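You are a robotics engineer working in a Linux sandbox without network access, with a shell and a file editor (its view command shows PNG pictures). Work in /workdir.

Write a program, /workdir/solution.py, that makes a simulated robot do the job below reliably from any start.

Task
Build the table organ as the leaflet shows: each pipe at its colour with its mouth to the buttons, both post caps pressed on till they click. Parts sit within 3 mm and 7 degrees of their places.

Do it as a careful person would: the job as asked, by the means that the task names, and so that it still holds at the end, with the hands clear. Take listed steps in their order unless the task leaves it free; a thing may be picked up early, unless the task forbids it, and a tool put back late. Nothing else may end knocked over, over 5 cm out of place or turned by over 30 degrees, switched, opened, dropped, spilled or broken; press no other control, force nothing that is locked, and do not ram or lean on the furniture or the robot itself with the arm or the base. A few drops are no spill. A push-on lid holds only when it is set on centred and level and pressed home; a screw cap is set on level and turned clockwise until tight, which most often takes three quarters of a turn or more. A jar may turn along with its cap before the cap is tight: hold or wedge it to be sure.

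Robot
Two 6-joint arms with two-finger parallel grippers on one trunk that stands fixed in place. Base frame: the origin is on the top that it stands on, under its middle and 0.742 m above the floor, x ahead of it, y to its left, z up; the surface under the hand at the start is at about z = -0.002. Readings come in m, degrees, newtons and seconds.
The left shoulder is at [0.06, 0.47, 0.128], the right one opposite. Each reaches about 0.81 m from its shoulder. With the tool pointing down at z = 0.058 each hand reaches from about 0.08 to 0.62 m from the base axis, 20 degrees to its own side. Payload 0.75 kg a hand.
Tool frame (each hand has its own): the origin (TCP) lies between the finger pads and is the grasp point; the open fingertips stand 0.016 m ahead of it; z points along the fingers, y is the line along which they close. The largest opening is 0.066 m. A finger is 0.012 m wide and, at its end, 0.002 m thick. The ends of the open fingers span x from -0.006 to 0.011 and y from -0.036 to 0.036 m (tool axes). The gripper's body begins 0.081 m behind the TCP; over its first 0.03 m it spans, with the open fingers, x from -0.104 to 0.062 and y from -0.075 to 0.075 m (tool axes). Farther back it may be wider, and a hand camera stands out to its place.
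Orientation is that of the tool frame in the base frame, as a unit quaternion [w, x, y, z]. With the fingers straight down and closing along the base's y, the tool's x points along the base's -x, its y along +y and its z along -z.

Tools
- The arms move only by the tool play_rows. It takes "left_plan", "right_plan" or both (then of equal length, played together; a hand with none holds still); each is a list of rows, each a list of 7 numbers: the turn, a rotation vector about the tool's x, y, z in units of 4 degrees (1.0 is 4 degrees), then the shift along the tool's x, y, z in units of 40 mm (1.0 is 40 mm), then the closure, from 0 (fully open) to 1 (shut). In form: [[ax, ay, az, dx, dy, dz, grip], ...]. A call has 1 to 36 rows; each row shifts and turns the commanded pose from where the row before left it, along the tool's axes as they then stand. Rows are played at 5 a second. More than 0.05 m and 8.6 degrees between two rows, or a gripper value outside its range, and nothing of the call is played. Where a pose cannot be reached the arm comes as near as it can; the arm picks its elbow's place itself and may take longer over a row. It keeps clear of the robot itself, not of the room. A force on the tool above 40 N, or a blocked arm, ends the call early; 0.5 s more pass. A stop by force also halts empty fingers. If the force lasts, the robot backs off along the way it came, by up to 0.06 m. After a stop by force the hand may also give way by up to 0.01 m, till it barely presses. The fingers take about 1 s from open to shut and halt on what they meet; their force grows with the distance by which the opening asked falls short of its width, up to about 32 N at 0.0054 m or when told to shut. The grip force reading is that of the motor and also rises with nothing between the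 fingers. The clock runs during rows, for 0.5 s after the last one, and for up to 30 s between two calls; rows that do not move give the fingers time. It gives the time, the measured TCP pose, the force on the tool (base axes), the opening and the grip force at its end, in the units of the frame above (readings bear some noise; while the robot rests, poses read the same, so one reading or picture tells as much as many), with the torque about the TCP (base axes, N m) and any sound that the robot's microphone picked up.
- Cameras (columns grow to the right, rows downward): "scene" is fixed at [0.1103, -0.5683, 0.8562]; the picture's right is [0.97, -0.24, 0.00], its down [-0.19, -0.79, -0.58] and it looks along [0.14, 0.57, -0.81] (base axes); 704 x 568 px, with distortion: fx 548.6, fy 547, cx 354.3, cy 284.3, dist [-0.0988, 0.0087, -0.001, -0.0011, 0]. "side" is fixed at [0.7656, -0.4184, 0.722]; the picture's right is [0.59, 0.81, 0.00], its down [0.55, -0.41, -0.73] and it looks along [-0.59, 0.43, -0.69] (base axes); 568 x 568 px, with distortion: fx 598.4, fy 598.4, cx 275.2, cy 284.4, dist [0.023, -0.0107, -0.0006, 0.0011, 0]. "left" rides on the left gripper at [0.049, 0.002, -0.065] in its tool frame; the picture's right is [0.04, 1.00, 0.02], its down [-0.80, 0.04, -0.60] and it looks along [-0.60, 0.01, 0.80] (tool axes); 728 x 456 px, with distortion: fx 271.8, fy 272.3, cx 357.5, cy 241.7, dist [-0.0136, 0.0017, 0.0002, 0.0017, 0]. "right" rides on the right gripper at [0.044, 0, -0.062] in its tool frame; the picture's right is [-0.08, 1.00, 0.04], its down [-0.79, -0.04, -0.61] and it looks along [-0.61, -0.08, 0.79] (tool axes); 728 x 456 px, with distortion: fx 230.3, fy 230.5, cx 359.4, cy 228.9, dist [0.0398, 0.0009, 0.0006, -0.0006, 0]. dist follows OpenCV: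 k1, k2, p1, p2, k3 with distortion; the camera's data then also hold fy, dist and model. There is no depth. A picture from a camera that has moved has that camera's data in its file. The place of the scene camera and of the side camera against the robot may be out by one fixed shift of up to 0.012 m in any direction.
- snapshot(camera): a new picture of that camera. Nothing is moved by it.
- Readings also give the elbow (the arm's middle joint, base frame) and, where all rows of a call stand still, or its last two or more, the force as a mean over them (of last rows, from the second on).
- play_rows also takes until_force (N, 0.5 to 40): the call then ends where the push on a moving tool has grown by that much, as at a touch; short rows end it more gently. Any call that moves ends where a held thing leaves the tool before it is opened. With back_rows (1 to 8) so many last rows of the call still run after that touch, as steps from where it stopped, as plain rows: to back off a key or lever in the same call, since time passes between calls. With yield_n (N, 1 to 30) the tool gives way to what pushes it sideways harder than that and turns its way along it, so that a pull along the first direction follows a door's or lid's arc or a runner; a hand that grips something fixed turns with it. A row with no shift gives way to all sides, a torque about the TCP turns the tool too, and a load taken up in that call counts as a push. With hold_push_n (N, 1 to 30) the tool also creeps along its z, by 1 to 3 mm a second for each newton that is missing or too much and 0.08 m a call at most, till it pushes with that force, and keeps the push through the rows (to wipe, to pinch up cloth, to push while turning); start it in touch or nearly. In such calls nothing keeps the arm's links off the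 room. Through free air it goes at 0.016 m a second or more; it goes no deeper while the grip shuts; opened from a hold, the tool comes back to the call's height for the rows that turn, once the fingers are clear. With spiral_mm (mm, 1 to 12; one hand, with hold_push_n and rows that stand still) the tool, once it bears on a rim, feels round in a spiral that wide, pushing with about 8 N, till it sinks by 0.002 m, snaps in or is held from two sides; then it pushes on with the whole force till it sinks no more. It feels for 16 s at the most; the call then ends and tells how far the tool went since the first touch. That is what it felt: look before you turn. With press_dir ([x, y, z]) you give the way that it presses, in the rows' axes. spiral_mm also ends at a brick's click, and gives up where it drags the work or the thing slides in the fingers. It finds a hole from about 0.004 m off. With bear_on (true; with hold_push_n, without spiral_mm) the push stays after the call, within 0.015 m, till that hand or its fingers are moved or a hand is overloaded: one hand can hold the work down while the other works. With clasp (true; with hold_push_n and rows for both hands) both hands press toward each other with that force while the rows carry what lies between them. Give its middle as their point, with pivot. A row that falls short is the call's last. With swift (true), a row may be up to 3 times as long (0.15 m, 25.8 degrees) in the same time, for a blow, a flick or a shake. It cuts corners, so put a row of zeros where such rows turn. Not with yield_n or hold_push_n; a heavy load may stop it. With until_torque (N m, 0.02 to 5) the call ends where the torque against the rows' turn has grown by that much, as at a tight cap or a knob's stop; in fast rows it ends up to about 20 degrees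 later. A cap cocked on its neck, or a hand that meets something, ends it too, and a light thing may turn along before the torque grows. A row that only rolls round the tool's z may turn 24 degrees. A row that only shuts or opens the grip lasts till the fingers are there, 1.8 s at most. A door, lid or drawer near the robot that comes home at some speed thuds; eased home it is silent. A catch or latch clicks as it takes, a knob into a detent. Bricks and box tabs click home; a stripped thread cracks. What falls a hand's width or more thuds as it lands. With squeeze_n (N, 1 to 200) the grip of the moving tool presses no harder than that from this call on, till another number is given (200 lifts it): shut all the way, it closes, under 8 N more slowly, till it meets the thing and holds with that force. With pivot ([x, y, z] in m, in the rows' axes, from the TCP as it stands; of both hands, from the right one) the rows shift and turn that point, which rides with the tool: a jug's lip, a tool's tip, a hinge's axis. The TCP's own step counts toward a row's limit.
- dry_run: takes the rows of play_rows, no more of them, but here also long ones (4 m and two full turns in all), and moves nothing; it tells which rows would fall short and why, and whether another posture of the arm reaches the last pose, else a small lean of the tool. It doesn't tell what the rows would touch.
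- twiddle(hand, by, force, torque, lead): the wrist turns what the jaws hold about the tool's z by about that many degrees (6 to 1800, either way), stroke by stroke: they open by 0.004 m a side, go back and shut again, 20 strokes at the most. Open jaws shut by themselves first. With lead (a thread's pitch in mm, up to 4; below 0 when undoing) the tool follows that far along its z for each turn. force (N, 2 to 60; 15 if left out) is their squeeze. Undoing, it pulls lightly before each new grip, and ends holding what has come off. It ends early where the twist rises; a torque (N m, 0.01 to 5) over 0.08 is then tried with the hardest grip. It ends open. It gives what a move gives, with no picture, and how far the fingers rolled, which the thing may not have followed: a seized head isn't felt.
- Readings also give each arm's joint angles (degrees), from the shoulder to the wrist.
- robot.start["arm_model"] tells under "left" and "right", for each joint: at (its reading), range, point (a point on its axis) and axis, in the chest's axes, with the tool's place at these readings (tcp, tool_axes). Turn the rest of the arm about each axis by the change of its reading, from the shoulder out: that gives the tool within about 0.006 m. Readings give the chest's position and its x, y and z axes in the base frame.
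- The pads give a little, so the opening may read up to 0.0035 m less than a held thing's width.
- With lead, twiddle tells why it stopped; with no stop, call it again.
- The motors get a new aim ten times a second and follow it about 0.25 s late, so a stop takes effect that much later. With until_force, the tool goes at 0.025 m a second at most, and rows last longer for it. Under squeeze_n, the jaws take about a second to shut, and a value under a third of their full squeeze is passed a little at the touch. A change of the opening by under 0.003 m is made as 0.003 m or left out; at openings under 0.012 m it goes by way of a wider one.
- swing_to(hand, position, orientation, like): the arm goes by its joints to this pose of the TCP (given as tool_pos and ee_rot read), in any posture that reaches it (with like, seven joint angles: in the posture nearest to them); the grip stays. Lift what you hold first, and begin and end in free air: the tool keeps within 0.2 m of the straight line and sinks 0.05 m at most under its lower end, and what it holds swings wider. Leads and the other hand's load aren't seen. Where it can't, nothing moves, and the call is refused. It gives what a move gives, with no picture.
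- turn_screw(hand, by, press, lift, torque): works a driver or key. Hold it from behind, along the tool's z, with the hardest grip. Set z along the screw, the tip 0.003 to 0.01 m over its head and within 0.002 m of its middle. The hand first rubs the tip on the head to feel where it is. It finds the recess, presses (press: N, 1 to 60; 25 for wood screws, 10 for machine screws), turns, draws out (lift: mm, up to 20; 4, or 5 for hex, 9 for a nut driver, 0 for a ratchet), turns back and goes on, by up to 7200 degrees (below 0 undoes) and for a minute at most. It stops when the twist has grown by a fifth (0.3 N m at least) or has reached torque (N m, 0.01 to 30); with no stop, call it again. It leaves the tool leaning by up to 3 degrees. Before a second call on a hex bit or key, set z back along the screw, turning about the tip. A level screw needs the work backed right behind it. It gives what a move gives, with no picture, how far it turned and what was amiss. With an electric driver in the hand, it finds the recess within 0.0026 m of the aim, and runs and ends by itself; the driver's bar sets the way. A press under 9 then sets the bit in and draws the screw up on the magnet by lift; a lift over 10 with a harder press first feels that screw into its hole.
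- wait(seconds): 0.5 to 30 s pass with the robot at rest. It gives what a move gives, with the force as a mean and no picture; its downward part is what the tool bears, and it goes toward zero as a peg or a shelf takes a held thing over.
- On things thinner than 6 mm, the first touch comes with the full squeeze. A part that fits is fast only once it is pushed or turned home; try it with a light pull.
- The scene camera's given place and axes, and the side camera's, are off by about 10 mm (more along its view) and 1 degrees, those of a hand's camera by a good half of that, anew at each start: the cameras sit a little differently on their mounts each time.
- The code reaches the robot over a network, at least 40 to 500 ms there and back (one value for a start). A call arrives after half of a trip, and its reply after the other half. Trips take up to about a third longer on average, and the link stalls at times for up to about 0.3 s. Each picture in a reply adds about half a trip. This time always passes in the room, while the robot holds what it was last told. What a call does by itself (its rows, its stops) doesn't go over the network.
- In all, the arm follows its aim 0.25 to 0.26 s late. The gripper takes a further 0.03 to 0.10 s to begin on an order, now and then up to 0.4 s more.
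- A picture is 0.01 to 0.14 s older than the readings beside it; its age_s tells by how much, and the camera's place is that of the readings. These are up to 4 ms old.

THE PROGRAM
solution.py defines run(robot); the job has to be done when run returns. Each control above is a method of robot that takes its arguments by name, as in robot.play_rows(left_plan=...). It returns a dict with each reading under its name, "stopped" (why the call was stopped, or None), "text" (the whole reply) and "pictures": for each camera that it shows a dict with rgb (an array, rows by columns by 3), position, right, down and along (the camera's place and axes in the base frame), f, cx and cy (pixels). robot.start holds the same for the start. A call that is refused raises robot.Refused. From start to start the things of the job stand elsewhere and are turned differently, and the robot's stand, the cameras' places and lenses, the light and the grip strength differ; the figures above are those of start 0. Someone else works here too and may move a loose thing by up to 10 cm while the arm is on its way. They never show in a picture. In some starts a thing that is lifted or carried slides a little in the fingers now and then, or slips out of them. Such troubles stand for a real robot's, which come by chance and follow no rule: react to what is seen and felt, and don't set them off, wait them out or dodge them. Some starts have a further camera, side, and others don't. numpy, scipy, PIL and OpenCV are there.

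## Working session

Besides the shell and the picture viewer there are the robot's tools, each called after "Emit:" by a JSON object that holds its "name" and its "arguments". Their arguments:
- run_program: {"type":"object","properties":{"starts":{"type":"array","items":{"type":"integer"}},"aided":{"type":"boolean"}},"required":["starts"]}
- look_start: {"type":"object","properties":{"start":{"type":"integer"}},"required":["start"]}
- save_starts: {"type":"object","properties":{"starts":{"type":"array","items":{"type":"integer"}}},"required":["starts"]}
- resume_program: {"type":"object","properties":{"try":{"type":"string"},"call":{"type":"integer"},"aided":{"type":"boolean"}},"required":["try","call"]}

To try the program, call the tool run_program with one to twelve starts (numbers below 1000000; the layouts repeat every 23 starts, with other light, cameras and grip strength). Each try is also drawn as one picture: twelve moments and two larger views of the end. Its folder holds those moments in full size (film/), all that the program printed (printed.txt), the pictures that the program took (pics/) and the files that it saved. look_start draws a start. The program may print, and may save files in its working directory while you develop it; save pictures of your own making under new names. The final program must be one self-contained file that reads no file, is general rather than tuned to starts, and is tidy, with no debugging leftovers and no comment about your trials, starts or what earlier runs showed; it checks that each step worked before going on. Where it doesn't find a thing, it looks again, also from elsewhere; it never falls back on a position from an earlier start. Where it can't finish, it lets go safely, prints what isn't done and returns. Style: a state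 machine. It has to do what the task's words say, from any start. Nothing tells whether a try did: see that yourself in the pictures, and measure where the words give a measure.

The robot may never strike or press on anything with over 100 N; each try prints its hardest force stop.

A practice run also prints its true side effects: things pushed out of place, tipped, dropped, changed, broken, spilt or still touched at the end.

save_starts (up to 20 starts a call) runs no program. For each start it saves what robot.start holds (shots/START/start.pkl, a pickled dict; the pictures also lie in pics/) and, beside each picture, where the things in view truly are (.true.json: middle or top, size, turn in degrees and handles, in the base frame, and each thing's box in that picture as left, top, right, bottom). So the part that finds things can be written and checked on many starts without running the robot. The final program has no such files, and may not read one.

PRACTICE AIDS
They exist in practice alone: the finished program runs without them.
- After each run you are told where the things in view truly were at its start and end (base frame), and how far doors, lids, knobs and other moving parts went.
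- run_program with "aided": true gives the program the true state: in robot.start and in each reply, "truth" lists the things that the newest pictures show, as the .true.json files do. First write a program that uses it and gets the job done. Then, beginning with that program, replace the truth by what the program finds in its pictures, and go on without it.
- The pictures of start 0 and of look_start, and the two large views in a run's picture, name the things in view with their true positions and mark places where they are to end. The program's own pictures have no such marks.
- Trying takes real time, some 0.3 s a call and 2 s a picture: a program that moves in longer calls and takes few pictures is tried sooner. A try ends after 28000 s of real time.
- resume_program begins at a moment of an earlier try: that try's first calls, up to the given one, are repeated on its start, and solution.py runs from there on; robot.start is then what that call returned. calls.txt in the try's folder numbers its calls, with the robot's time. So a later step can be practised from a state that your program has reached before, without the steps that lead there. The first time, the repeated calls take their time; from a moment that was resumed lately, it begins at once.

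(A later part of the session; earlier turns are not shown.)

```bash
cd /workdir && cat src/50_view.py src/55_calibration.py src/60_fit.py src/65_find.py
```

```text
# ---------------------------------------------------------------- pictures

class View:
    """A picture of a hand's camera, with the robot's posture at that moment."""

    def __init__(self, arm, picture, scene):
        self.arm, self.scene, self.rgb = arm, scene, np.ascontiguousarray(picture["rgb"], np.uint8)
        self.focal = np.array([picture["f"], picture.get("fy", picture["f"])])
        self.centre = np.array([picture["cx"], picture["cy"]]) - 0.5
        self.distortion = np.array(picture.get("dist", np.zeros(5)), float)
        self.read_joints, self.read_pose = arm.read_joints, camera_pose(picture)
        self.relocate()
        solids = [solid for each in scene.arms for solid in each.solids()]
        self.robot = [solid for solid in solids if Obstacles([solid]).gaps(self.eye[None])[0] > 9]
        self.limbs = Obstacles(self.robot)

    def relocate(self):
        self.pose = self.arm.correction(self.read_joints) @ self.read_pose @ self.arm.mount_fix
        self.eye = self.pose[:3, 3]

    def depth(self, points):
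        return (points - self.eye) @ self.pose[:3, 2]

    def flatten(self, points):
        local = (points - self.eye) @ self.pose[:3, :3]
        return local[..., :2] / np.maximum(local[..., 2:], 2.0)

    def project(self, points):
        flat = self.flatten(points)
        x, y = flat[..., 0], flat[..., 1]
        k1, k2, p1, p2, k3 = self.distortion
        r = np.minimum(x * x + y * y, 4.5)
        gain = 1 + r * (k1 + r * (k2 + r * k3)) + np.clip(2 * (p1 * y + p2 * x), -0.1, 0.1)
        return np.stack([x * gain + p2 * r, y * gain + p1 * r], -1) * self.focal + self.centre

    def rays(self, pixels):
        seen = ((np.array(pixels, float) - self.centre) / self.focal).reshape(-1, 1, 2)
        flat = cv2.undistortPointsIter(seen, np.eye(3), self.distortion, None, None, (3, 30, 1e-8))[:, 0]
        return unit(np.c_[flat, np.ones(len(flat))] @ self.pose[:3, :3].T)

    def on_level(self, pixels, height):
        rays = self.rays(pixels)
        return self.eye + rays * (height - self.eye[2]) / np.minimum(rays[:, 2:], -1e-3)

    def frames(self, pixels, border=3):
        return np.all((pixels > border) & (pixels < np.array(self.rgb.shape[1::-1]) - 1 - border), -1)

    def sample(self, image, pixels):
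        """The image's values at these pixels; it may be finer than the picture."""
        zoom = image.shape[0] / self.rgb.shape[0]
        grid = ((np.clip(pixels, -9, 9999) + 0.5) * zoom - 0.5).astype(np.float32).reshape(len(pixels), -1, 2)
        values = cv2.remap(image, grid, None, cv2.INTER_LINEAR)
        return values.reshape(pixels.shape[:-1] + image.shape[2:]).astype(np.float32)

    @cached_property
    def unmasked(self):
        """One where the picture does not show the robot."""
        mask = np.ones(self.rgb.shape[:2], np.uint8)
        for solid in self.robot:
            points = skin(solid, 5 if norm(solid - self.eye).min() < 100 else 60)
            points = points[self.depth(points) > 4]
            if len(points) > 2:
                cv2.fillConvexPoly(mask, cv2.convexHull(self.project(points).astype(np.int32)), 0)
        return cv2.erode(mask, np.ones((7, 7), np.uint8))

    @cached_property
    def slopes(self):
        """The colours, and their change to the right and downward."""
        image = blurred(self.rgb, 0.7) + 18
        return image, cv2.Sobel(image, -1, 1, 0, scale=1 / 8), cv2.Sobel(image, -1, 0, 1, scale=1 / 8)

    @cached_property
    def grain(self):
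        """How strong an edge has to be to stand out."""
        image, right, _ = self.slopes
        return 0.02 + 2 * np.median(norm(right / image)[self.unmasked > 0])

    @cached_property
    def edge_distances(self):
        """For each of twelve directions, the distance to the next such edge in quarter pixels."""
        image, right, down = self.slopes
        slope = np.sqrt(np.square((right + 1j * down) / blurred(image, 2)).sum(-1)) * (100 / self.grain)
        edges = cv2.Canny(slope.real.astype(np.int16), slope.imag.astype(np.int16), 80, 150, L2gradient=True)
        angles = 2 * np.angle(slope)
        bare = [(edges == 0) | (np.cos(angles - n * np.pi / 6) < 0.75) for n in range(12)]
        return np.array([np.minimum(4 * cv2.distanceTransform(mask.astype(np.uint8), cv2.DIST_L2, 3), 255)
                         for mask in bare], np.uint8)

    def edge_offsets(self, pixels, normals, reach):
        """How far along its normal the edge lies from each pixel; nan where there is none."""
        steps = np.arange(-reach - 1, reach + 1.1, 0.5)
        lines = pixels[:, None] + steps[:, None] * normals[:, None]
        image, right, down = (self.sample(layer, lines) for layer in self.slopes)
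        strengths = norm((right * normals[:, None, :1] + down * normals[:, None, 1:]) / image.mean(1, keepdims=True))
        middle, before, after = strengths[:, 2:-2], strengths[:, :-4], strengths[:, 4:]
        peaks = (middle >= np.maximum(strengths[:, 1:-3], strengths[:, 3:-1])) & (middle > 0.7 * self.grain)
        best = np.arange(len(pixels)), (peaks * np.sqrt(middle) / (1 + (1.5 * steps[2:-2] / reach) ** 2)).argmax(1)
        fine = np.clip((after - before) / np.maximum(4 * middle - 2 * before - 2 * after, 1e-6), -0.5, 0.5)
        return np.where(peaks, steps[2:-2] + fine, np.nan)[best]

    @cached_property
    def unlikeness(self):
        """For each colour of the camera's palette, how far the pixels at half size are from it."""
        tints = tint(cv2.resize(blurred(self.rgb, 0.8), None, fx=0.5, fy=0.5))
        return {name: np.minimum(*(norm(tints - tint(light * np.median(samples, 0))) for light in (0.95, 0.55)))
                for name, samples in self.arm.palette.items()}

    def mask(self, colour):
        """One where the picture at half size has this colour, leaving out the robot and the chest's strip."""
        unlikeness = self.unlikeness.get("yellow" if colour == "brass" else colour, np.inf)
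        mask = np.float32(unlikeness <= np.min(list(self.unlikeness.values()), 0))
        strip = carry(self.scene.chest, self.scene.scale * STRIP)
        if (self.depth(strip) > 15).any():
            outline = cv2.convexHull((self.project(strip[self.depth(strip) > 15]) / 2).astype(np.int32))
            cv2.fillConvexPoly(mask, outline, 0)
        return mask * cv2.resize(self.unmasked, mask.shape[::-1])

    def shows(self, points, screens):
        """Which points are in the picture and hidden by neither the screens nor the robot."""
        return (self.frames(self.project(points), 5) & (self.depth(points) > 15)
                & ~screens.hide(self.eye, points, -0.6) & ~self.limbs.hide(self.eye, points, 1.0))

    def plan(self, frame, xs, ys):
        """The picture laid onto the plane of a frame, and where it is valid."""
        grid = np.stack([*np.meshgrid(xs, ys, indexing="ij"), np.zeros((len(xs), len(ys)))], -1)
        pixels = self.project(carry(frame, grid))
        return self.sample(self.rgb, pixels), self.sample(self.unmasked, pixels) * self.frames(pixels)


def blurred(image, sigma):
    return cv2.GaussianBlur(np.asarray(image, np.float32), (0, 0), sigma)


def tint(colours):
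    """Colours in terms that hang little on the strength of the light."""
    return np.log(np.float32(colours) + 12) @ np.float32([(0, 1.25, 0), (0.2, -1.25, -1), (0, 0, 1)])


def relief(colours, valid, sigma):
    """The fine detail of a plan, free of the light's colour and strength."""
    logs, valid = np.log(colours + 12), valid[..., None]
    level = blurred(logs * valid, sigma) / (blurred(valid, sigma)[..., None] + 1e-4)
    return (logs - level) * valid


def best_match(detail, pattern):
    """Where the middle of a pattern fits a plan's detail best, and how well."""
    products = cv2.matchTemplate(detail, pattern, cv2.TM_CCORR)
    energy = cv2.matchTemplate(detail * detail, (pattern != 0).astype(np.float32), cv2.TM_CCORR)
    own = np.square(pattern).sum()
    scores = products / np.sqrt(own * np.maximum(energy, 0.25 * own))
    corner = np.unravel_index(scores.argmax(), scores.shape)
    return scores[corner], np.array(corner) + (np.array(pattern.shape[:2]) - 1) / 2


def dark_spots(channel, size=25):
    """The middles of the small, compact, dark spots of a picture."""
    grey = blurred(channel, 0.6)
    around = cv2.morphologyEx(grey, cv2.MORPH_CLOSE, cv2.getStructuringElement(cv2.MORPH_ELLIPSE, (size, size)))
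    ratio = grey / (around + 1)
    count, labels, stats, _ = cv2.connectedComponentsWithStats(((ratio < 0.72) & (around > 35)).astype(np.uint8))
    spots = []
    for n in range(1, count):
        left, top, width, height, area = stats[n]
        if 6 < area < size * size and area > 0.45 * width * height and max(width, height) < 3 * min(width, height):
            window = np.s_[top:top + height, left:left + width]
            weights = np.clip(0.72 - ratio[window], 0, 0.15) * (labels[window] == n)
            spots.append((np.mgrid[window] * weights).sum((1, 2))[::-1] / weights.sum())
    return np.array(spots).reshape(-1, 2)
# ---------------------------------------------------------------- calibration on the chest

class Calibration:
    """Finds the chest, and from its holes the arms' joint offsets and the cameras' mounts."""

    XS, YS = np.arange(-88, 12.1, 2.0), np.arange(-126, 126.1, 2.0)

    def __init__(self, scene):
        self.scene, self.sightings, self.order = scene, [], None
        x, y = np.meshgrid(self.XS, self.YS, indexing="ij")
        beside = np.abs(y[..., None] - SLOTS).min(-1)
        drawing = np.full(x.shape + (3,), (150, 85, 45), np.float32)
        drawing[(np.abs(x - STRIP_ROW) < 9.5) & (np.abs(y) < 120)] = 200
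        drawing[(np.hypot(x, beside) < 4.5) | (np.hypot(x - BUTTON_ROW, beside) < 3.3)] = (45, 25, 15)
        drawing[(np.abs(x - STRIP_ROW) < 7) & (beside < 12)] = (135, 125, 115)
        self.pattern = relief(blurred(drawing, 0.6), np.ones(x.shape, np.float32), 6)

    def count(self, arm):
        return sum(view.arm is arm for view, _, _ in self.sightings)

    def search(self, view):
        """The chest's frame and scale as they appear in this view, and how well they fit."""
        scene = self.scene
        if scene.chest is None:
            guess, reach, yaws, scales = pose((380, 0, 45)), 230, np.arange(-30, 31, 2.5), np.arange(0.84, 1.1, 0.03)
        elif self.count(view.arm) < 6:
            guess, reach, yaws = scene.chest, 70, np.arange(-10, 11, 2)
            scales = scene.scale * np.arange(0.88, 1.13, 0.03)
        else:
            guess, reach, yaws, scales = scene.chest, 12, (-1.5, 0, 1.5), [scene.scale]
        xs, ys = (np.arange(axis[0] - reach, axis[-1] + reach + 1, 2.0) for axis in (self.XS, self.YS))
        found = []
        for yaw, scale in itertools.product(yaws, scales):
            frame = guess @ turn(yaw * DEG * Z)
            score, cell = best_match(relief(*view.plan(frame, scale * xs, scale * ys), 6), self.pattern)
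            shift = 2 * cell + (xs[0] - self.XS.mean(), ys[0])
            found.append((score, frame @ pose([*(scale * shift), 0]), scale))
        return max(found, key=lambda entry: entry[0])

    def add(self, view):
        """Takes the holes seen in a view into the calibration; tells whether there were enough."""
        score, frame, scale = self.search(view)
        spots = dark_spots(view.rgb[..., 0])
        if score < 0.3 or len(spots) < 6:
            return False
        spots = spots[view.frames(spots, 12) & (view.sample(view.unmasked, spots) > 0.5)]
        if len(spots) < 6:
            return False
        places = carry(inverse(frame), view.on_level(spots, frame[2, 3])) / scale
        distances = norm(CHEST_HOLES[:, None] - places)
        holes = np.flatnonzero(distances.min(1) < 7)
        nearest = distances.argmin(1)[holes]
        while len(holes) >= 6:
            terms = np.c_[CHEST_HOLES[holes, :2], np.ones(len(holes))]
            misses = norm(terms @ np.linalg.lstsq(terms, places[nearest], rcond=None)[0] - places[nearest])
            if misses.max() < 2:
                break
            holes, nearest = np.delete(holes, misses.argmax()), np.delete(nearest, misses.argmax())
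        needed = 13 if self.scene.chest is None else 9 if self.count(view.arm) < 6 else 6
        if len(holes) < needed or self.scene.chest is None and np.ptp(holes % 8) < 7:
            return False
        if self.scene.chest is None:
            self.scene.chest, self.scene.scale = frame, scale
        self.sightings.append((view, holes, spots[nearest]))
        self.adjust()
        if self.order is None:
            self.read_strip(view)
        self.sample_colours(view)
        return True

    def read_strip(self, view):
        """Reads which colour the chest's strip gives to which slot."""
        scene = self.scene
        colours, valid = view.plan(scene.chest, scene.scale * self.XS, scene.scale * self.YS)
        self.pattern = relief(colours, valid, 6)
        rows = colours[np.abs(self.XS - STRIP_ROW) < 5]
        seen = tint([np.median(rows[:, np.abs(np.abs(self.YS - y) - 8.5) < 2], (0, 1)) for y in SLOTS])
        named = tint([colour for _, colour in PIPES.values()])
        self.order = [list(PIPES)[n] for n in linear_sum_assignment(norm(seen[:, None] - named) ** 2)[1]]

    def sample_colours(self, view):
        """Notes how the kit's colours come out in this camera."""
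        spots = [(name, STRIP_ROW, y + side * 9, 0) for name, y in zip(self.order, SLOTS) for side in (-1, 1)]
        for side in (-1, 1):
            spots += [("chest", -17, side * 60, 0), ("mat", -115, side * 170, MAT_LEVEL),
                      ("mat", -20, side * 190, MAT_LEVEL), ("wood", -76, side * 232, MAT_LEVEL + 14)]
        points = np.array([self.scene.at(*spot[1:]) for spot in spots])
        colours = view.sample(view.rgb, view.project(points))
        for n in np.flatnonzero(view.shows(points, Obstacles(self.scene.fixtures()))):
            view.arm.palette.setdefault(spots[n][0], []).append(colours[n])

    def misses(self):
        holes = carry(self.scene.chest, self.scene.scale * CHEST_HOLES)
        return [view.project(holes[seen]) - pixels for view, seen, pixels in self.sightings]

    def adjust(self):
        """Fits chest, joint offsets and camera mounts to all sightings at once."""
        scene = self.scene
        spreads = np.r_[200, 200, 12, 0.5, 0.04,
                        np.tile([0.05, 0.03, 0.03, 0.06, 0.03, 0.05] + [4.0] * 3 + [0.007] * 3, 2)]
        usual = np.r_[380, 0, 45, 0, 0.96, np.zeros(24)]

        def residuals(scaled):
            values = usual + scaled * spreads
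            scene.chest, scene.scale = pose(values[:3], spin_z(values[3])), values[4]
            for arm, own in zip(scene.arms, values[5:].reshape(2, 2, 6)):
                arm.offsets, arm.mount_error = own
            for view, _, _ in self.sightings:
                view.relocate()
            misses = np.vstack(self.misses()).ravel() / 0.35
            return np.r_[misses / (1 + misses ** 2 / 4) ** 0.25, scaled]

        now = np.r_[scene.chest[:3, 3], turn_of(scene.chest)[2], scene.scale,
                    np.ravel([(arm.offsets, arm.mount_error) for arm in scene.arms])]
        residuals(least_squares(residuals, (now - usual) / spreads, max_nfev=30, ftol=1e-4).x)
# ---------------------------------------------------------------- fitting shapes to pictures

def leeway(shift, degrees):
    """The six spreads of a twist."""
    return np.r_[shift * np.ones(3), degrees * np.full(3, DEG)]


class Fit:
    """Fits a shape to the edges in a view. The guess may be off by a twist in the pivot frame."""

    def __init__(self, shape, guess, pivot, spreads, view, screens):
        self.shape, self.guess, self.pivot, self.spreads = shape, guess, pivot, spreads
        self.view, self.screens = view, screens
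        self.change, self.support, self.count, self.covariance = np.zeros(6), 0.0, 0, np.diag(spreads ** 2)

    @property
    def motion(self):
        return self.pivot @ twist(self.change * self.spreads) @ inverse(self.pivot)

    @property
    def pose(self):
        return self.motion @ self.guess

    def outline(self):
        """The pixels of the shape's edges, their normals, and their motion as the pose changes."""
        view, axes = self.view, self.pivot[:3, :3].T[:, None]
        points, ways = self.shape.edges(self.pose, view.eye)
        shown = view.shows(points, self.screens)
        points, pixels = points[shown], view.project(points[shown])
        along = unit(view.project(points + 0.01 * ways[shown]) - pixels)
        motions = np.concatenate([axes + 0 * points, np.cross(axes, points - carry(self.motion, self.pivot[:3, 3]))])
        shifts = view.project(points + 1e-3 * motions * self.spreads[:, None, None]) - pixels
        return pixels, along[:, ::-1] * (1, -1), 1e3 * shifts

    def search(self, rng, trials=500):
        """Finds the pose roughly, by ever narrower random trials."""
        scatter, distances = np.eye(6), self.view.edge_distances
        for _ in range(5):
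            pixels, normals, shifts = self.outline()
            if len(pixels) < 6:
                break
            steps = np.vstack([np.zeros(6), rng.normal(size=(trials, 6)) @ np.linalg.cholesky(scatter).T])
            some = rng.permutation(len(pixels))[:150]
            moves = np.tensordot(steps, shifts[:, some], 1)
            cells = (pixels[some] + 0.5 + moves).astype(int)
            directions = np.round(np.arctan2(normals[some, 1], normals[some, 0]) * 12 / np.pi).astype(int) % 12
            index = np.ravel_multi_index((directions, cells[..., 1], cells[..., 0]), distances.shape, "clip")
            merits = 1 / (1 + (np.arange(256) / (4 + 1.2 * np.abs((moves[:50] * normals[some]).sum(-1)).mean())) ** 2)
            scores = merits[distances.ravel()[index]].mean(1) - 0.004 * np.square(self.change + steps).sum(1)
            best = steps[np.argsort(-scores)[:20]]
            self.change = self.change + best[0]
            scatter = 0.1 * scatter + 0.45 * (best - best[0]).T @ (best - best[0]) / len(best)
        return self

    def refine(self):
        """Settles the pose on the nearest edges; support is the share of the outline that they bear out."""
        for reach in (3, 2, 1.5, 1.5):
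            pixels, normals, shifts = self.outline()
            self.support, self.count = 0.0, len(pixels)
            if self.count < 6:
                break
            offsets, step = self.view.edge_offsets(pixels, normals, reach), np.zeros(6)
            seen = np.isfinite(offsets)
            terms, offsets = (shifts * normals).sum(-1).T[seen], offsets[seen]
            for width in np.geomspace(0.8 * reach, 0.4 * reach, 4):
                weights = 2 / (1 + ((offsets - terms @ step) / width) ** 2) ** 1.5
                firmness = terms.T * weights @ terms + np.eye(6)
                step = np.linalg.solve(firmness, terms.T * weights @ offsets - self.change)
            self.change = self.change + step
            self.support = np.exp(-np.square(offsets - terms @ step)).sum() / (self.count + 6)
            self.covariance = np.linalg.inv(firmness) * np.outer(self.spreads, self.spreads)
        return self


def sight(shape, guess, pivot, spreads, view, screens, rng):
    """The best of several fits, of which one starts right from the guess."""
    fits = [Fit(shape, guess, pivot, spreads, view, screens) for _ in range(4)]
    for fit in fits[1:]:
        fit.search(rng)
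    return max((fit.refine() for fit in fits), key=lambda fit: fit.support - 0.006 * fit.change @ fit.change)
# ---------------------------------------------------------------- finding loose parts

BLOB_SIZES = 1.4 * 1.5 ** np.arange(7)
FIELD = np.array([(-400, -560, -60), (125, 560, 200)])


def badge_places(scene, part, views, screens):
    """Places where the views agree on a patch of the part's colour and size, the likeliest first."""
    layers, points = [], [np.zeros((1, 3))]
    for view in views:
        mask = view.mask(part.colour)
        for badge in scene.badges_like(part):
            if view.depth(badge) > 30:
                radius = int(7 * view.focal[0] / view.depth(badge))
                cv2.circle(mask, (view.project(badge) / 2).astype(int).tolist(), radius, 0, -1)
        layers.append(np.array([blurred(mask, size) - blurred(mask, 2.2 * size) for size in BLOB_SIZES]))
        best = layers[-1].max(0)
        peaks = np.argwhere((best == cv2.dilate(best, np.ones((9, 9)))) & (best > 0.15))
        if len(peaks):
            rays = view.rays(2 * peaks[np.argsort(-best[tuple(peaks.T)])[:25], ::-1] + 0.5)
            points.append(np.vstack(view.eye + np.geomspace(50, 520, 110)[:, None, None] * rays))
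    points = np.vstack(points)
    local = carry(inverse(scene.chest), points)
    points = points[np.all((local > FIELD[0]) & (local < FIELD[1]), 1)]
    points = points[screens.gaps(points) > 4]
    sums, counts = np.zeros(len(points)), np.ones(len(points))
    for view, layer in zip(views, layers):
        shown = view.shows(points, screens) & (norm(points - view.eye) < 520)
        columns, rows = (view.project(points[shown]) / 2 + 0.25).astype(int).T
        sizes = 2.6 * view.focal[0] / view.depth(points[shown])
        sums[shown] += layer[np.abs(np.log(sizes[:, None] / BLOB_SIZES)).argmin(1), rows, columns]
        counts[shown] += 1
    scores = sums / counts
    while len(scores) and scores.max() > 0.12:
        point = points[scores.argmax()]
        yield point
        scores[norm(points - point) < 20] = 0


def resting_poses(scene, part, badge, upright):
    """The ways in which a part can stand, or else lie, with its badge at this place."""
    azimuths = np.arange(0, 360, 12 if part.kind == "pipe" else 30) * DEG + turn_of(scene.chest)[2]
    height, leans = badge[2] - scene.ground(badge), []
    if -14 < height - part.badge[2] < 18:
        leans += [(azimuth, 0.0) for azimuth in (azimuths[:8] if part.kind == "pipe" else [0.0])]
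    if not upright and part.kind != "pipe" and height < 30:
        leans += [(0.0, np.pi)] + [(azimuth, np.pi / 2) for azimuth in azimuths]
    if not upright and part.kind == "pipe" and height < 90:
        for azimuth in azimuths:
            rise = badge[2] - 8 - scene.ground(badge - 0.7 * part.badge[2] * heading(azimuth))
            leans.append((azimuth, np.pi / 2))
            if abs(rise) > 12:
                leans.append((azimuth, np.arccos(min(rise / part.badge[2], 1))))
    return [pose(badge, spin_z(azimuth) @ spin_y(lean)) @ pose(-part.badge) for azimuth, lean in leans]


def rack_poses(scene, part, views):
    """Where the rack's outline fits the views best, lying flat on the mat or on the chest."""
    xs, ys = (np.arange(*FIELD[:, n], 2.5) for n in range(2))
    top, found = part.shape.points[part.shape.points[:, 2] > part.shape.length - 0.1], []
    for level in (MAT_LEVEL + 8, MAT_LEVEL, 0):
        frame = scene.chest @ pose(scene.scale * level * Z)
        plans = [view.plan(frame @ pose(part.shape.length * Z), xs, ys) for view in views]
        edges = sum(valid * np.minimum(norm(np.dstack(np.gradient(np.log(colours + 12), axis=(0, 1)))), 0.25)
                    for colours, valid in plans) / (0.5 + sum(valid for _, valid in plans))
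        edges = blurred(edges, 0.5) - blurred(edges, 3)
        for yaw in np.arange(-90, 90, 2) * DEG:
            cells = np.round((top @ spin_z(yaw).T)[:, :2] / 2.5).astype(int)
            half = np.abs(cells).max(0) + 4
            drawing = np.zeros(2 * half + 1)
            drawing[tuple((cells + half).T)] = 0.2
            score, cell = best_match(edges, blurred(drawing, 0.8) - blurred(drawing, 3))
            found.append((score, frame @ pose((*(FIELD[0, :2] + 2.5 * cell), 0), spin_z(yaw))))
    return [guess for _, guess in sorted(found, key=lambda entry: -entry[0])[:5]]


def nearest_views(views, points, screens, count=3):
    shares = [view.shows(points, screens).mean() / norm(view.eye - points.mean(0)) for view in views]
    return [views[n] for n in np.argsort(shares)[::-1][:count] if shares[n] > 0]


def coloured_share(part, frame, views, screens):
    """How much of the part's badge has the part's colour in these views."""
    if part.kind == "rack":
        return 0.5
    points = carry(frame, part.badge + skin(column(8 if part.kind == "pipe" else 4, (-4, 4)), 4))
    seen = [view.sample(view.mask(part.colour), view.project(points))[view.shows(points, screens)] for view in views]
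    return np.concatenate([[0.0], *seen]).mean()


def convincing(part, frame, support, views, screens):
    if support < 0.38:
        return False
    share = coloured_share(part, frame, views, screens)
    return share > 0.2 and support + 0.2 * share > 0.58


def best_fit(part, guesses, views, screens, rng):
    """The best of the guesses as the first view shows it, and its support in all of them."""
    def fitted(guess, view):
        spreads = leeway(3.5, 7 if part.kind == "cap" else 4)
        return Fit(part.shape, guess, pose(carry(guess, part.badge)), spreads, view, screens).search(rng).refine()

    fits = sorted((fitted(guess, view) for guess in guesses for view in views[:1]), key=lambda fit: -fit.support)
    rated = []
    for fit in fits[:5]:
        each = [fit] + [fitted(fit.pose, view) for view in views[1:]]
        rated.append((fit.pose, np.average([one.support for one in each], weights=[one.count + 1 for one in each])))
    return max(rated, key=lambda entry: entry[1], default=(None, 0.0))


def candidates(scene, part, views, screens, upright):
    """Places where the part may be, each with the poses that it may have there."""
    if part.kind == "rack":
        guesses = rack_poses(scene, part, views)
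        yield carry(guesses[0], part.shape.skin), guesses
        return
    badges = itertools.islice(badge_places(scene, part, views, screens), 15 if upright else 6)
    if part.kind == "pipe":
        tops = [scene.at(x, y, MAT_LEVEL) + part.badge for x, y in POCKETS]
        badges = [top for top in tops if coloured_share(part, pose(top - part.badge), views, screens) > 0.15] + list(badges)
    for badge in badges:
        yield badge[None], resting_poses(scene, part, badge, upright)


def detect(scene, part, views, upright, rng):
    """The pose of a loose part that these views show, or None."""
    screens = Obstacles(scene.solids([part]))
    for points, guesses in candidates(scene, part, views, screens, upright):
        nearest = nearest_views(views, points, screens)
        frame, support = best_fit(part, guesses, nearest, screens, rng)
        if convincing(part, frame, support, nearest, screens):
            body = carry(frame, np.linspace(part.shape.middle, part.badge, 5))
            if screens.gaps(body).mean() > 2 and all(norm(body[-1] - badge) > 17 for badge in scene.badges_like(part)):
                return frame
    return None


def note_mouth(scene, part, frame, view, screens):
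    """Adds what a view shows of the four faces of a pipe to the votes on where its mouth is."""
    for face in range(4):
        side = frame @ turn(face * np.pi / 2 * Z)
        points = carry(side, scene.scale * np.array([(-10, y, MOUTH + z) for z in (0.4, 24) for y in (-3.5, 0, 3.5)]))
        way = view.eye - points[1]
        facing = -side[:3, 0] @ unit(way)
        if facing > 0.25 and view.shows(points, screens).all():
            slot, wood = view.sample(view.rgb, view.project(points)).reshape(2, 9).mean(1)
            weight = facing * (150 / norm(way)) * (3 if part.carrier else 1)
            part.votes[face] += weight * np.clip((0.62 - slot / (wood + 1)) / 0.2, -1, 1)
```

```bash
cd /workdir && cat src/70_crew.py src/75_plan.py src/80_hands.py src/90_job.py
```

```text
# ---------------------------------------------------------------- moving and looking

class Crew:
    """Both arms at work in the scene."""

    def __init__(self, robot):
        self.link = Link(robot)
        self.link.call("wait", seconds=1.0)
        self.arms = [Arm(self.link, side) for side in ("left", "right")]
        self.scene = Scene(self.arms)
        self.calibration = Calibration(self.scene)
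        self.rng = np.random.default_rng(0)

    def margin(self, arm):
        return 17 if self.calibration.count(arm) >= 6 else 50

    def go(self, arm, goal):
        """Takes an arm to a posture; an idle other arm makes way."""
        cargo = carry(arm.load.place, arm.load.shape.skin) if arm.load else None
        other = self.scene.other(arm)
        if not other.load and arm.gap(goal, arm.opening, Obstacles(other.solids()), cargo) < 12:
            self.park(other)
        for last_try in (bool(other.load), True):
            route = find_route(arm, goal, self.scene.obstacles(arm), cargo, self.margin(arm), self.rng)
            if route:
                return arm.travel(route)
            if not last_try:
                self.park(other)
        raise Setback(f"no free way for the {arm.side} arm")

    def park(self, arm):
        goal = arm.solve(hand_down((270, arm.sign * 340, 260), -arm.sign * 45 * DEG, 15 * DEG))
        if span(goal, arm.joints) > 40:
            cargo = carry(arm.load.place, arm.load.shape.skin) if arm.load else None
            route = find_route(arm, goal, self.scene.obstacles(arm), cargo, self.margin(arm), self.rng)
            if not route:
                raise Setback(f"no free way back for the {arm.side} arm")
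            arm.travel(route)

    def snap(self, arm):
        return View(arm, self.link.picture(arm.side), self.scene)

    def look(self, arm, points, choices, avoid=(), without=(), enough=0.9):
        """Takes a picture of these points from the best of the choices: (cost, direction, distance)."""
        scene, points, now = self.scene, np.reshape(points, (-1, 3)), arm.joints
        hands = [*avoid, *(scene.other(arm).solids() if scene.other(arm).load else [])]
        screens = Obstacles(scene.solids([arm.load, *without]) + hands)
        obstacles = Obstacles(scene.solids([arm.load]) + scene.keep_out() + hands)
        options = [(cost + span(q, now) / 500, q) for cost, direction, distance in choices
                   for q in viewpoints(arm, points.mean(0), direction, distance)]
        best, least = None, np.inf
        for cost, q in sorted(options, key=lambda option: option[0]):
            if cost >= least:
                break
            if arm.gap(q, WIDEST, obstacles) > 12:
                share = arm.share_seen(q, points, screens)
                cost += 6 * max(0.0, 1 - share / enough)
                if share > 0 and cost < least:
                    best, least = q, cost
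        if best is None:
            raise Setback(f"the {arm.side} camera cannot be brought to see it")
        self.go(arm, best)
        arm.set_fingers(WIDEST)
        return self.snap(arm)

    def find_chest(self, arm):
        """Looks down from several places until the chest is recognised."""
        for x, y, pitch in ((300, 55, 10), (270, 40, 3), (330, 90, 14), (260, -30, 14), (300, 170, 10), (220, 30, 0)):
            place = hand_down((x, arm.sign * y, 255), 0, pitch * DEG)
            goal = arm.reach(about(place[:3, 3], -arm.sign * (12 if y > 0 else 25) * DEG * X) @ place)
            if goal is not None:
                self.go(arm, goal)
                if self.calibration.add(self.snap(arm)):
                    return True
        return False

    def study_chest(self, arm, count, distances):
        """Looks at the chest in postures as different as can be."""
        scene = self.scene
        obstacles, screens = scene.obstacles(arm), Obstacles(scene.solids())
        holes = carry(scene.chest, scene.scale * CHEST_HOLES + Z)
        options = [q for azimuth, elevation, distance, y in
                   itertools.product(range(0, 360, 45), (42, 60, 80), distances, (-40, 40))
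                   for q in viewpoints(arm, scene.at(-35, y, 0), heading(azimuth * DEG, elevation * DEG), distance)]
        options, weights = np.array(options), np.array([2.5, 1.5, 1.5, 1, 1, 0.7])
        known = [view.read_joints for view, _, _ in self.calibration.sightings if view.arm is arm] or [arm.joints]
        novelty, chosen = norm((options[:, None] - known) * weights).min(1), []
        while len(chosen) < count and novelty.max() > 0:
            q = options[novelty.argmax()]
            novelty[novelty.argmax()] = 0
            if arm.gap(q, WIDEST, obstacles) > self.margin(arm) + 5 and arm.share_seen(q, holes, screens) > 0.7:
                chosen.append(q)
                novelty = np.minimum(novelty, norm((options - q) * weights))
        while chosen:
            self.go(arm, chosen.pop(int(np.argmin(span(np.array(chosen), arm.joints)))))
            self.calibration.add(self.snap(arm))
# ---------------------------------------------------------------- planning grasps and hand-overs

class Grasp:
    """A way for an arm to hold a part: the tool's pose in the part's frame, and the way to it."""

    def __init__(self, arm, part, tool, cost=0.0):
        self.arm, self.tool, self.cost = arm, tool, cost
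        points, shut = carry(inverse(tool), part.shape.skin), Obstacles(finger_solids(0))
        self.fits = Obstacles(arm.hand_solids(part.opening)).gaps(points).min() > 5
        self.standoff = next((way for way in (28, 38, 50, 65) if shut.gaps(points + way * Z).min() > 9), 80)

    def way_in(self, frame):
        return [frame @ self.tool @ pose(-share * self.standoff * Z) for share in (1, 0.4, 0)]


def holds(part):
    """The heights and pitches at which a part may be held, each with a cost."""
    length = part.shape.length
    if part.kind == "rack":
        return [(length / 2, pitch, abs(abs(pitch) - 25) / 30) for pitch in range(-30, 41, 10)]
    if part.kind == "pipe":
        heights = np.linspace(36, length - 16, int(length / 30) + 1)
        return [(height, sense * pitch, cost + abs(height / length - 0.55)) for height in heights for sense in (-1, 1)
                for pitch, cost in ((15, 0.2), (30, 0), (45, 0), (65, 0.1), (115, 0.2), (140, 0.2))]
    height = part.badge[2] - 2 * (part.kind == "cap")
    return [(height, pitch, abs(pitch) / 60) for pitch in range(-135, 136, 15)]


def awkwardness(q):
    """A cost that grows toward the joints' limits and the straight wrist."""
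    if q is None:
        return np.inf
    return np.exp(-np.minimum(q - JOINT_LOW, JOINT_HIGH - q) / (np.array([8, 8, 10, 8, 12, 6]) * DEG)).sum() * 2


class Planner:
    """Finds the chain of grasps that brings a part to its seat."""

    def __init__(self, scene, part, seat):
        self.scene, self.part, self.seat = scene, part, seat
        self.obstacles = Obstacles(scene.solids([part]) + scene.keep_out())
        azimuths = {"rack": (90, 270), "pipe": (0, 90, 180, 270)}.get(part.kind, range(0, 360, 30))
        self.families = [[Grasp(arm, part, hand_down(height * Z, azimuth * DEG, pitch * DEG) @ pose(-PAD), cost)
                          for azimuth in azimuths] for arm in scene.arms for height, pitch, cost in holds(part)]
        self.families = [family for family in self.families if family[0].fits]
        self.grasps = [grasp for family in self.families for grasp in family]
        self.meeting = lru_cache(None)(self.meeting)

    def strain(self, arm, tools, least=-1.5):
        """The cost of taking the tool through these poses; infinite where that cannot be done."""
        postures = [arm.reach(tool, 2 * DEG) for tool in tools]
        cost = max(map(awkwardness, postures))
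        if cost == np.inf or np.ptp(postures, axis=0).max() > 60 * DEG:
            return np.inf
        room = min(arm.gap(q, self.part.opening, self.obstacles) for q in postures)
        return cost + 3 / (room - least + 1.5) if room > least else np.inf

    def lift(self):
        """How far the part has to be raised to come free."""
        points = carry(self.part.pose, self.part.shape.skin)
        return next((rise for rise in (35, 60, 80) if self.obstacles.gaps(points + rise * Z).min() > 8), 95)

    def pick_cost(self, grasp, lift):
        tools = grasp.way_in(self.part.pose)
        return self.strain(grasp.arm, [*tools, pose(lift * Z) @ tools[-1]]) + 3 * abs(tools[0][2, 1])

    def setting(self, grasp):
        """The cost of setting the part in its seat with a grasp, and its best pose there."""
        options = []
        for symmetry in self.part.turns():
            frame = self.seat.frame @ symmetry
            tools = grasp.way_in(frame)
            options.append((self.strain(grasp.arm, [*tools, pose(self.seat.clear * Z) @ tools[-1]], -2.5), frame))
        return min(options, key=lambda option: option[0])

    def meeting(self, giver, taker):
        """The cost of a hand-over, and the part's pose in it."""
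        opening, still = self.part.opening, np.eye(4)
        room = np.inf
        for holding, moving in ((giver, taker), (taker, giver)):
            hand = Obstacles(carry(holding.tool, holding.arm.hand_solids(self.part.shape.width)))
            for tool in moving.way_in(still)[::-1]:
                room = min(room, *(moving.arm.hand_gap(tool, each, hand) for each in (opening, self.part.shape.width)))
                if room < 3:
                    return np.inf, None
        across = unit(taker.tool[:3, 2] - giver.tool[:3, 2]) * giver.arm.sign
        axes = spin_z(np.arctan2(across[1], across[0])) @ spin_y(np.arccos(across[2]))[:, [1, 2, 0]]
        middle = inverse(pose((giver.tool + taker.tool)[:3, 3] / 2, axes))
        frames = [pose((x, 0, z), spin_y(spin * DEG)) @ middle
                  for x, z in ((230, 150), (250, 230), (300, 310)) for spin in range(0, 360, 24)]
        costs = [frame[2, 3] / 300 + sum(awkwardness(grasp.arm.reach(frame @ grasp.tool)) for grasp in (giver, taker))
                 for frame in frames]
        for n in np.argsort(costs)[:np.isfinite(costs).sum()]:
            cost = sum(self.strain(grasp.arm, grasp.way_in(frames[n]), 15) for grasp in (giver, taker))
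            if cost < np.inf and self.obstacles.gaps(carry(frames[n], self.part.shape.skin)).min() > 25:
                return cost / 2 + 8 / room, frames[n]
        return np.inf, None

    def chain(self):
        """The grasps in their order, beginning with the present one or with the pick."""
        part, ends = self.part, {}
        for family in self.families:
            for grasp in family:
                alike = part.kind != "pipe" and family[0] in ends
                ends[grasp] = ends[family[0]] if alike else self.setting(grasp)[0]
        if part.carrier:
            held = Grasp(part.carrier, part, inverse(part.place))
            if self.setting(held)[0] < np.inf:
                return [held]
            starts = {held: 0.0}
        else:
            lift = self.lift()
            starts = {grasp: self.pick_cost(grasp, lift) for grasp in self.grasps}
        firsts, lasts = ([grasp for grasp in sorted(costs, key=costs.get) if costs[grasp] < np.inf]
                         for costs in (starts, ends))
        for chains in ([(grasp,) for grasp in firsts if grasp in lasts], itertools.product(firsts, lasts),
                       itertools.product(firsts[:25], self.grasps, lasts[:10])):
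            rated = [(starts[chain[0]] + ends[chain[-1]] + sum(grasp.cost for grasp in chain), chain) for chain in chains
                     if all(a.arm is not b.arm for a, b in zip(chain, chain[1:]))]
            totals = ((cost + sum(self.meeting(*pair)[0] for pair in zip(chain, chain[1:])), chain)
                      for cost, chain in sorted(rated, key=lambda entry: entry[0]))
            possible = list(itertools.islice((entry for entry in totals if entry[0] < np.inf), 25))
            if possible:
                return min(possible, key=lambda entry: entry[0])[1]
        raise Setback(f"no way was found to bring the {part.name} to its seat")
# ---------------------------------------------------------------- handling parts

class Hands(Crew):
    """The crew's ways of finding, taking and setting parts."""

    # Where to look on the arm's side: a place in the chest's frame, azimuth, elevation and distance.
    STATIONS = [((-160, 0, -30), 90, 75, 260), ((34, 290, 50), 220, 45, 230), ((34, 290, 50), 140, 45, 230),
                ((-20, 340, -10), 120, 80, 290), ((-150, 310, -40), 90, 85, 270),
                ((-110, 190, -30), 180, 70, 220), ((-90, 440, -50), 200, 75, 240), ((60, 440, -30), 100, 65, 240),
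                ((70, 200, 0), 270, 80, 270), ((-30, 70, 0), 170, 65, 230), ((-290, 170, -50), 30, 75, 260)]

    def scan(self, arm, station, swing=0):
        """Takes a picture from a station; the list is empty if it cannot be reached."""
        (x, y, z), azimuth, elevation, distance = station
        rise = (-50, 20, 90) if z > 0 else (0,)
        points = [self.scene.at(x + dx, arm.sign * y + dy, z + dz)
                  for dx in (-25, 25) for dy in (-110, -55, 0, 55, 110) for dz in rise]
        azimuth = turn_of(self.scene.chest)[2] + arm.sign * (azimuth + swing) * DEG
        choices = [(abs(change) / 15 + back / 50, heading(azimuth, (elevation + change) * DEG), distance + back)
                   for change in (0, -12, 12, -24) for back in (0, 50)]
        try:
            return [self.look(arm, points, choices, without=self.scene.parts)]
        except Setback:
            return []

    def spot(self, part, views, upright):
        """Tries to make out a part in these views."""
        part.place = detect(self.scene, part, views, upright, self.rng)
        if part.place is not None and part.kind == "pipe":
            part.votes[:] = 0
            screens = Obstacles(self.scene.solids([part]))
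            for view in nearest_views(views, carry(part.pose, part.shape.skin), screens, 6):
                self.sight(part, view, pose(carry(part.pose, part.badge)), leeway(3, 2))
            part.heed_votes()
        return part.place is not None

    def search(self, part, near, views):
        """Looks from more and more places, the nearest to a point first, until the part is found."""
        stations = sorted(itertools.product(self.arms, self.STATIONS), key=lambda entry: norm(
            (self.scene.at(*np.multiply(entry[1][0], (1, entry[0].sign, 1))) - near)[:2]))
        for swing, (arm, station) in itertools.product((0, 100), stations):
            views += self.scan(arm, station, swing)
            if len(views) > 2 and any(self.spot(part, views[-12:], upright) for upright in (part.kind != "cap", False)):
                return
        raise Setback(f"the {part.name} was not found")

    def sight(self, part, view, pivot, spreads):
        screens = Obstacles(self.scene.solids([part]))
        fit = sight(part.shape, part.pose, pivot, spreads, view, screens, self.rng)
        if part.kind == "pipe" and fit.support > 0.45:
            note_mouth(self.scene, part, fit.pose, view, screens)
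        return fit

    def confirm(self, part, view):
        """Takes a loose part's pose anew from a close view; tells whether it is still there."""
        screens, badge = Obstacles(self.scene.solids([part])), carry(part.pose, part.badge)
        guesses = [part.pose] * 4 + (resting_poses(self.scene, part, badge, False) if part.kind == "cap" else [])
        frame, support = best_fit(part, guesses, [view], screens, self.rng)
        if support < 0.55 and not convincing(part, frame, support, [view], screens):
            return False
        part.pose = frame if len(part.turns()) < 3 else aligned(part.pose, frame)
        return True

    def holds(self, arm, part):
        return arm.grip == 1 and -5 < arm.opening - part.shape.width < 4

    def view_in_hand(self, part):
        """Measures how a part lies in the fingers, since it may have slid."""
        arm = part.carrier
        if not self.holds(arm, part):
            raise Setback(f"the {part.name} has left the fingers")
        view = self.snap(arm)
        fit = self.sight(part, view, arm.tool @ pose(PAD), leeway((3, 0.8, 3), (2.5, 5, 2.5)))
        if fit.support < 0.5:
            wider = self.sight(part, view, arm.tool @ pose(PAD), leeway((7, 1, 7), (3, 14, 3)))
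            fit = wider if wider.support > fit.support + 0.1 else fit
        if fit.support > 0.4:
            part.pose = fit.pose
        return view

    def approach(self, grasp, part):
        """Brings the open fingers up to a part and takes a picture there."""
        arm = grasp.arm
        self.go(arm, arm.posture(grasp.way_in(part.pose)[0]))
        arm.set_fingers(part.opening)
        return self.snap(arm)

    def take(self, grasp, part):
        """Goes the last of the way, in two stretches of which the second makes up for the first, and grips."""
        arm = grasp.arm
        for tool in grasp.way_in(part.pose)[1:]:
            arm.line(tool, 8)
        arm.set_fingers(0)
        if not self.holds(arm, part):
            raise Setback(f"the fingers missed the {part.name}")
        part.pass_to(arm)
        part.place = pose(-carry(part.place, carry(grasp.tool, PAD)) * Y) @ part.place

    def withdraw(self, arm, part):
        """Opens the fingers and draws them back from a part."""
        standoff = Grasp(arm, part, inverse(part.pose) @ arm.tool).standoff
        arm.set_fingers(part.opening)
        arm.line(arm.tool @ pose(-standoff * Z))

    def watch(self, seat, part, tools):
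        """Brings the free hand's camera to where it sees the part enter, across the carrier's own view."""
        carrier = part.carrier
        avoid = [solid for tool in tools for solid in carrier.solids(carrier.posture(tool), part.opening)]
        around = skin(column(part.shape.width / 2, (2, 14)), 20)
        offsets = self.scene.scale * POST_Y * np.array([Y, -Y]) if part.kind == "rack" else [0]
        points = carry(seat.frame, np.vstack([around + seat.lead + seat.entry * Z + offset for offset in offsets]))
        own = unit(((tools[-1] @ carrier.mount)[:3, 3] - points.mean(0)) * (1, 1, 0))
        front = -seat.frame[:3, 0] * (part.kind == "pipe")
        choices = [(2.5 * (heading(azimuth) @ own) ** 2 - heading(azimuth) @ front + elevation / 40 + distance / 50,
                    heading(azimuth, elevation * DEG), distance)
                   for azimuth in np.arange(0, 360, 20) * DEG for elevation in (15, 28, 42, 56)
                   for distance in (120, 150, 190, 240)]
        self.look(self.scene.other(carrier), points, choices, avoid, [part])

    def measure(self, part, seat, views):
        """The part's pose against what it is to be set on, both taken from the same pictures."""
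        landmark = self.scene.parts[0] if part.kind == "pipe" else self.chest
        pivot = pose(carry(part.pose, seat.lead))
        firmness, pull = np.diag(leeway(6, 6) ** -2), np.zeros(6)
        for view in views:
            own = self.sight(part, view, pivot, leeway(3, 3 if len(part.turns()) > 2 else 1.5))
            ground = self.sight(landmark, view, pivot, leeway(2.5, 0.5))
            if own.support > 0.35 and ground.support > 0.35:
                depth = np.r_[0.006 * (view.eye - pivot[:3, 3]), 0, 0, 0]
                weight = np.linalg.inv(own.covariance + ground.covariance + np.outer(depth, depth)
                                       + np.diag(leeway(0.06, 0.1) ** 2))
                firmness += weight
                pull += weight @ (own.change * own.spreads - ground.change * ground.spreads)
        if not pull.any():
            raise Setback(f"the {part.name} could not be made out at its seat")
        return pivot @ twist(np.linalg.solve(firmness, pull)) @ inverse(pivot) @ part.pose

    def inspect(self, part, seat):
        return self.measure(part, seat, [self.view_in_hand(part), self.snap(self.scene.other(part.carrier))])

    def line_up(self, part, seat, goal, seen):
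        """Brings a part down to just over its entry along a slant on which no joint has to turn back."""
        arm = part.carrier
        outward = unit((carry(arm.tool, -HAND * Z) - arm.shoulder) * (1, 1, 0))
        slant = 0.7 * outward + np.cross(Z, outward) * (-1 if arm.drag[0] > 0 else 1)
        goal = aligned(seen, goal) if len(part.turns()) > 2 else goal
        arm.line(pose((seat.entry + 14) * Z + 3 * slant) @ goal @ inverse(seen) @ arm.tool, 6)
        for height, aside in ((7, 1), (2.5, 0)):
            seen = self.inspect(part, seat)
            arm.shift(carry(goal, seat.lead) + (seat.entry + height) * Z + aside * slant - carry(seen, seat.lead))
        seen = self.inspect(part, seat)
        return carry(seen, seat.lead) - carry(goal, seat.lead)

    def sink(self, arm, depth, pace=2.0):
        """Lowers the hand and tells by how much it fell short."""
        level = arm.tool[2, 3] - depth
        arm.shift(-depth * Z, pace)
        return arm.tool[2, 3] - level
# ---------------------------------------------------------------- the job, as a state machine

class Builder(Hands):
    """Each state does one step, checks it, and returns the state that follows."""

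    def __init__(self, robot):
        super().__init__(robot)
        self.seats, self.seat, self.part, self.chest = [], None, None, None
        self.last_seen, self.failures = np.zeros(3), 0

    def work(self):
        state = self.calibrate
        while state:
            try:
                state = self.step(state)
            except Setback as setback:
                print("Setback:", setback)
                self.failures += 1
                state = self.recover if self.failures < 5 else None

    def step(self, state):
        return state()

    def calibrate(self):
        scene = self.scene
        for arm in self.arms:
            self.park(scene.other(arm))
            if not self.find_chest(arm):
                raise Setback("the wind chest was not found")
            self.study_chest(arm, 5, (220, 270))
            self.study_chest(arm, 6, (140, 190))
        self.chest = Part("chest", "chest", chest_shape(scene.scale), 0)
        self.chest.place = scene.chest
        scene.parts, self.seats = kit_parts(scene.scale), kit_seats(scene, self.calibration.order)
        return self.survey

    def survey(self):
        views = []
        for arm in self.arms[::-1]:
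            self.park(self.scene.other(arm))
            for station in self.STATIONS[:5]:
                views += self.scan(arm, station)
        for upright in (True, False):
            for part in self.scene.parts:
                if part.place is None and not (upright and part.kind == "cap"):
                    self.spot(part, views, upright)
        self.scene.surveyed = True
        return self.choose

    def choose(self):
        self.seat = seat = next((seat for seat in self.seats if not seat.part), None)
        if not seat:
            return self.finish
        loose = [part for part in self.scene.parts if not part.seat and part.kind == seat.kind
                 and (seat.kind != "pipe" or part.name == seat.name)]
        side = np.sign(carry(inverse(self.scene.chest), seat.frame[:3, 3])[1])
        self.part = min(loose, key=lambda part: -1 if part.carrier else 400 if part.place is None
                        else norm(part.middle - self.scene.at(-80, side * 300, 0)))
        return self.carry_on if self.part.carrier else self.find if self.part.place is None else self.pick

    def find(self):
        self.search(self.part, self.last_seen, [])
        return self.choose

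    def lose(self, part):
        self.last_seen = part.middle
        part.pass_to(None)
        part.place = None

    def pick(self):
        part = self.part
        if len(part.turns()) > 2:
            part.pose = levelled(part.pose, self.scene.chest)
        planner, before = Planner(self.scene, part, self.seat), part.pose
        grasp = planner.chain()[0]
        if not self.confirm(part, self.approach(grasp, part)):
            self.lose(part)
            return self.find
        change = twist_of(inverse(before @ grasp.tool) @ part.pose @ grasp.tool)
        if norm(change[:3]) > 12 or norm(change[3:]) > 15 * DEG:
            return self.pick
        self.take(grasp, part)
        grasp.arm.line(pose(planner.lift() * Z) @ grasp.arm.tool)
        return self.carry_on

    def carry_on(self):
        part = self.part
        self.view_in_hand(part)
        part.heed_votes()
        planner = Planner(self.scene, part, self.seat)
        chain = planner.chain()
        if len(chain) == 1:
            return self.insert
        giver, taker = chain[:2]
        self.go(giver.arm, giver.arm.posture(planner.meeting(giver, taker)[1] @ giver.tool))
        self.view_in_hand(part)
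        fit = self.sight(part, self.approach(taker, part), part.pose @ taker.tool, leeway(3, 1.5))
        if fit.support > 0.4:
            part.pose = fit.pose
        self.take(taker, part)
        self.withdraw(giver.arm, part)
        return self.carry_on

    def insert(self):
        part, seat, arm = self.part, self.seat, self.part.carrier
        grasp = Grasp(arm, part, inverse(part.place))
        goal = Planner(self.scene, part, seat).setting(grasp)[1]
        tools = grasp.way_in(goal)
        self.go(arm, arm.posture(pose(seat.clear * Z) @ tools[-1]))
        self.watch(seat, part, [tools[0], tools[-1], pose(seat.entry * Z) @ tools[-1]])
        clicks = self.link.clicks
        for attempt in range(4):
            seen = self.inspect(part, seat)
            if part.heed_votes():
                return self.carry_on
            miss = self.line_up(part, seat, goal, seen)
            level = arm.tool[2, 3] - miss[2]
            if self.sink(arm, miss[2] - seat.entry + 6) < 3.5 or part.kind == "cap":
                break
            arm.line(pose(24 * Z) @ arm.tool, 6)
        else:
            raise Setback(f"the {part.name} did not enter")
        self.sink(arm, arm.tool[2, 3] - level + 4, 4)
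        if part.kind == "cap":
            for force in (12, 20, 28):
                if self.link.clicks == clicks:
                    arm.press(force)
        self.inspect(part, seat)
        part.pass_to(None)
        self.withdraw(arm, part)
        part.pose = goal
        self.measure(part, seat, [self.snap(each) for each in self.arms])
        part.seat, seat.part, self.failures = seat, part, 0
        return self.choose

    def recover(self):
        for arm in self.arms:
            if arm.load and not self.holds(arm, arm.load):
                self.lose(arm.load)
            if not arm.load and arm.grip == 1:
                arm.set_fingers(40)
                arm.line(arm.tool @ pose(-30 * Z))
        return self.choose

    def finish(self):
        for arm in self.arms:
            self.park(arm)


def run(robot):
    Builder(robot).work()
```

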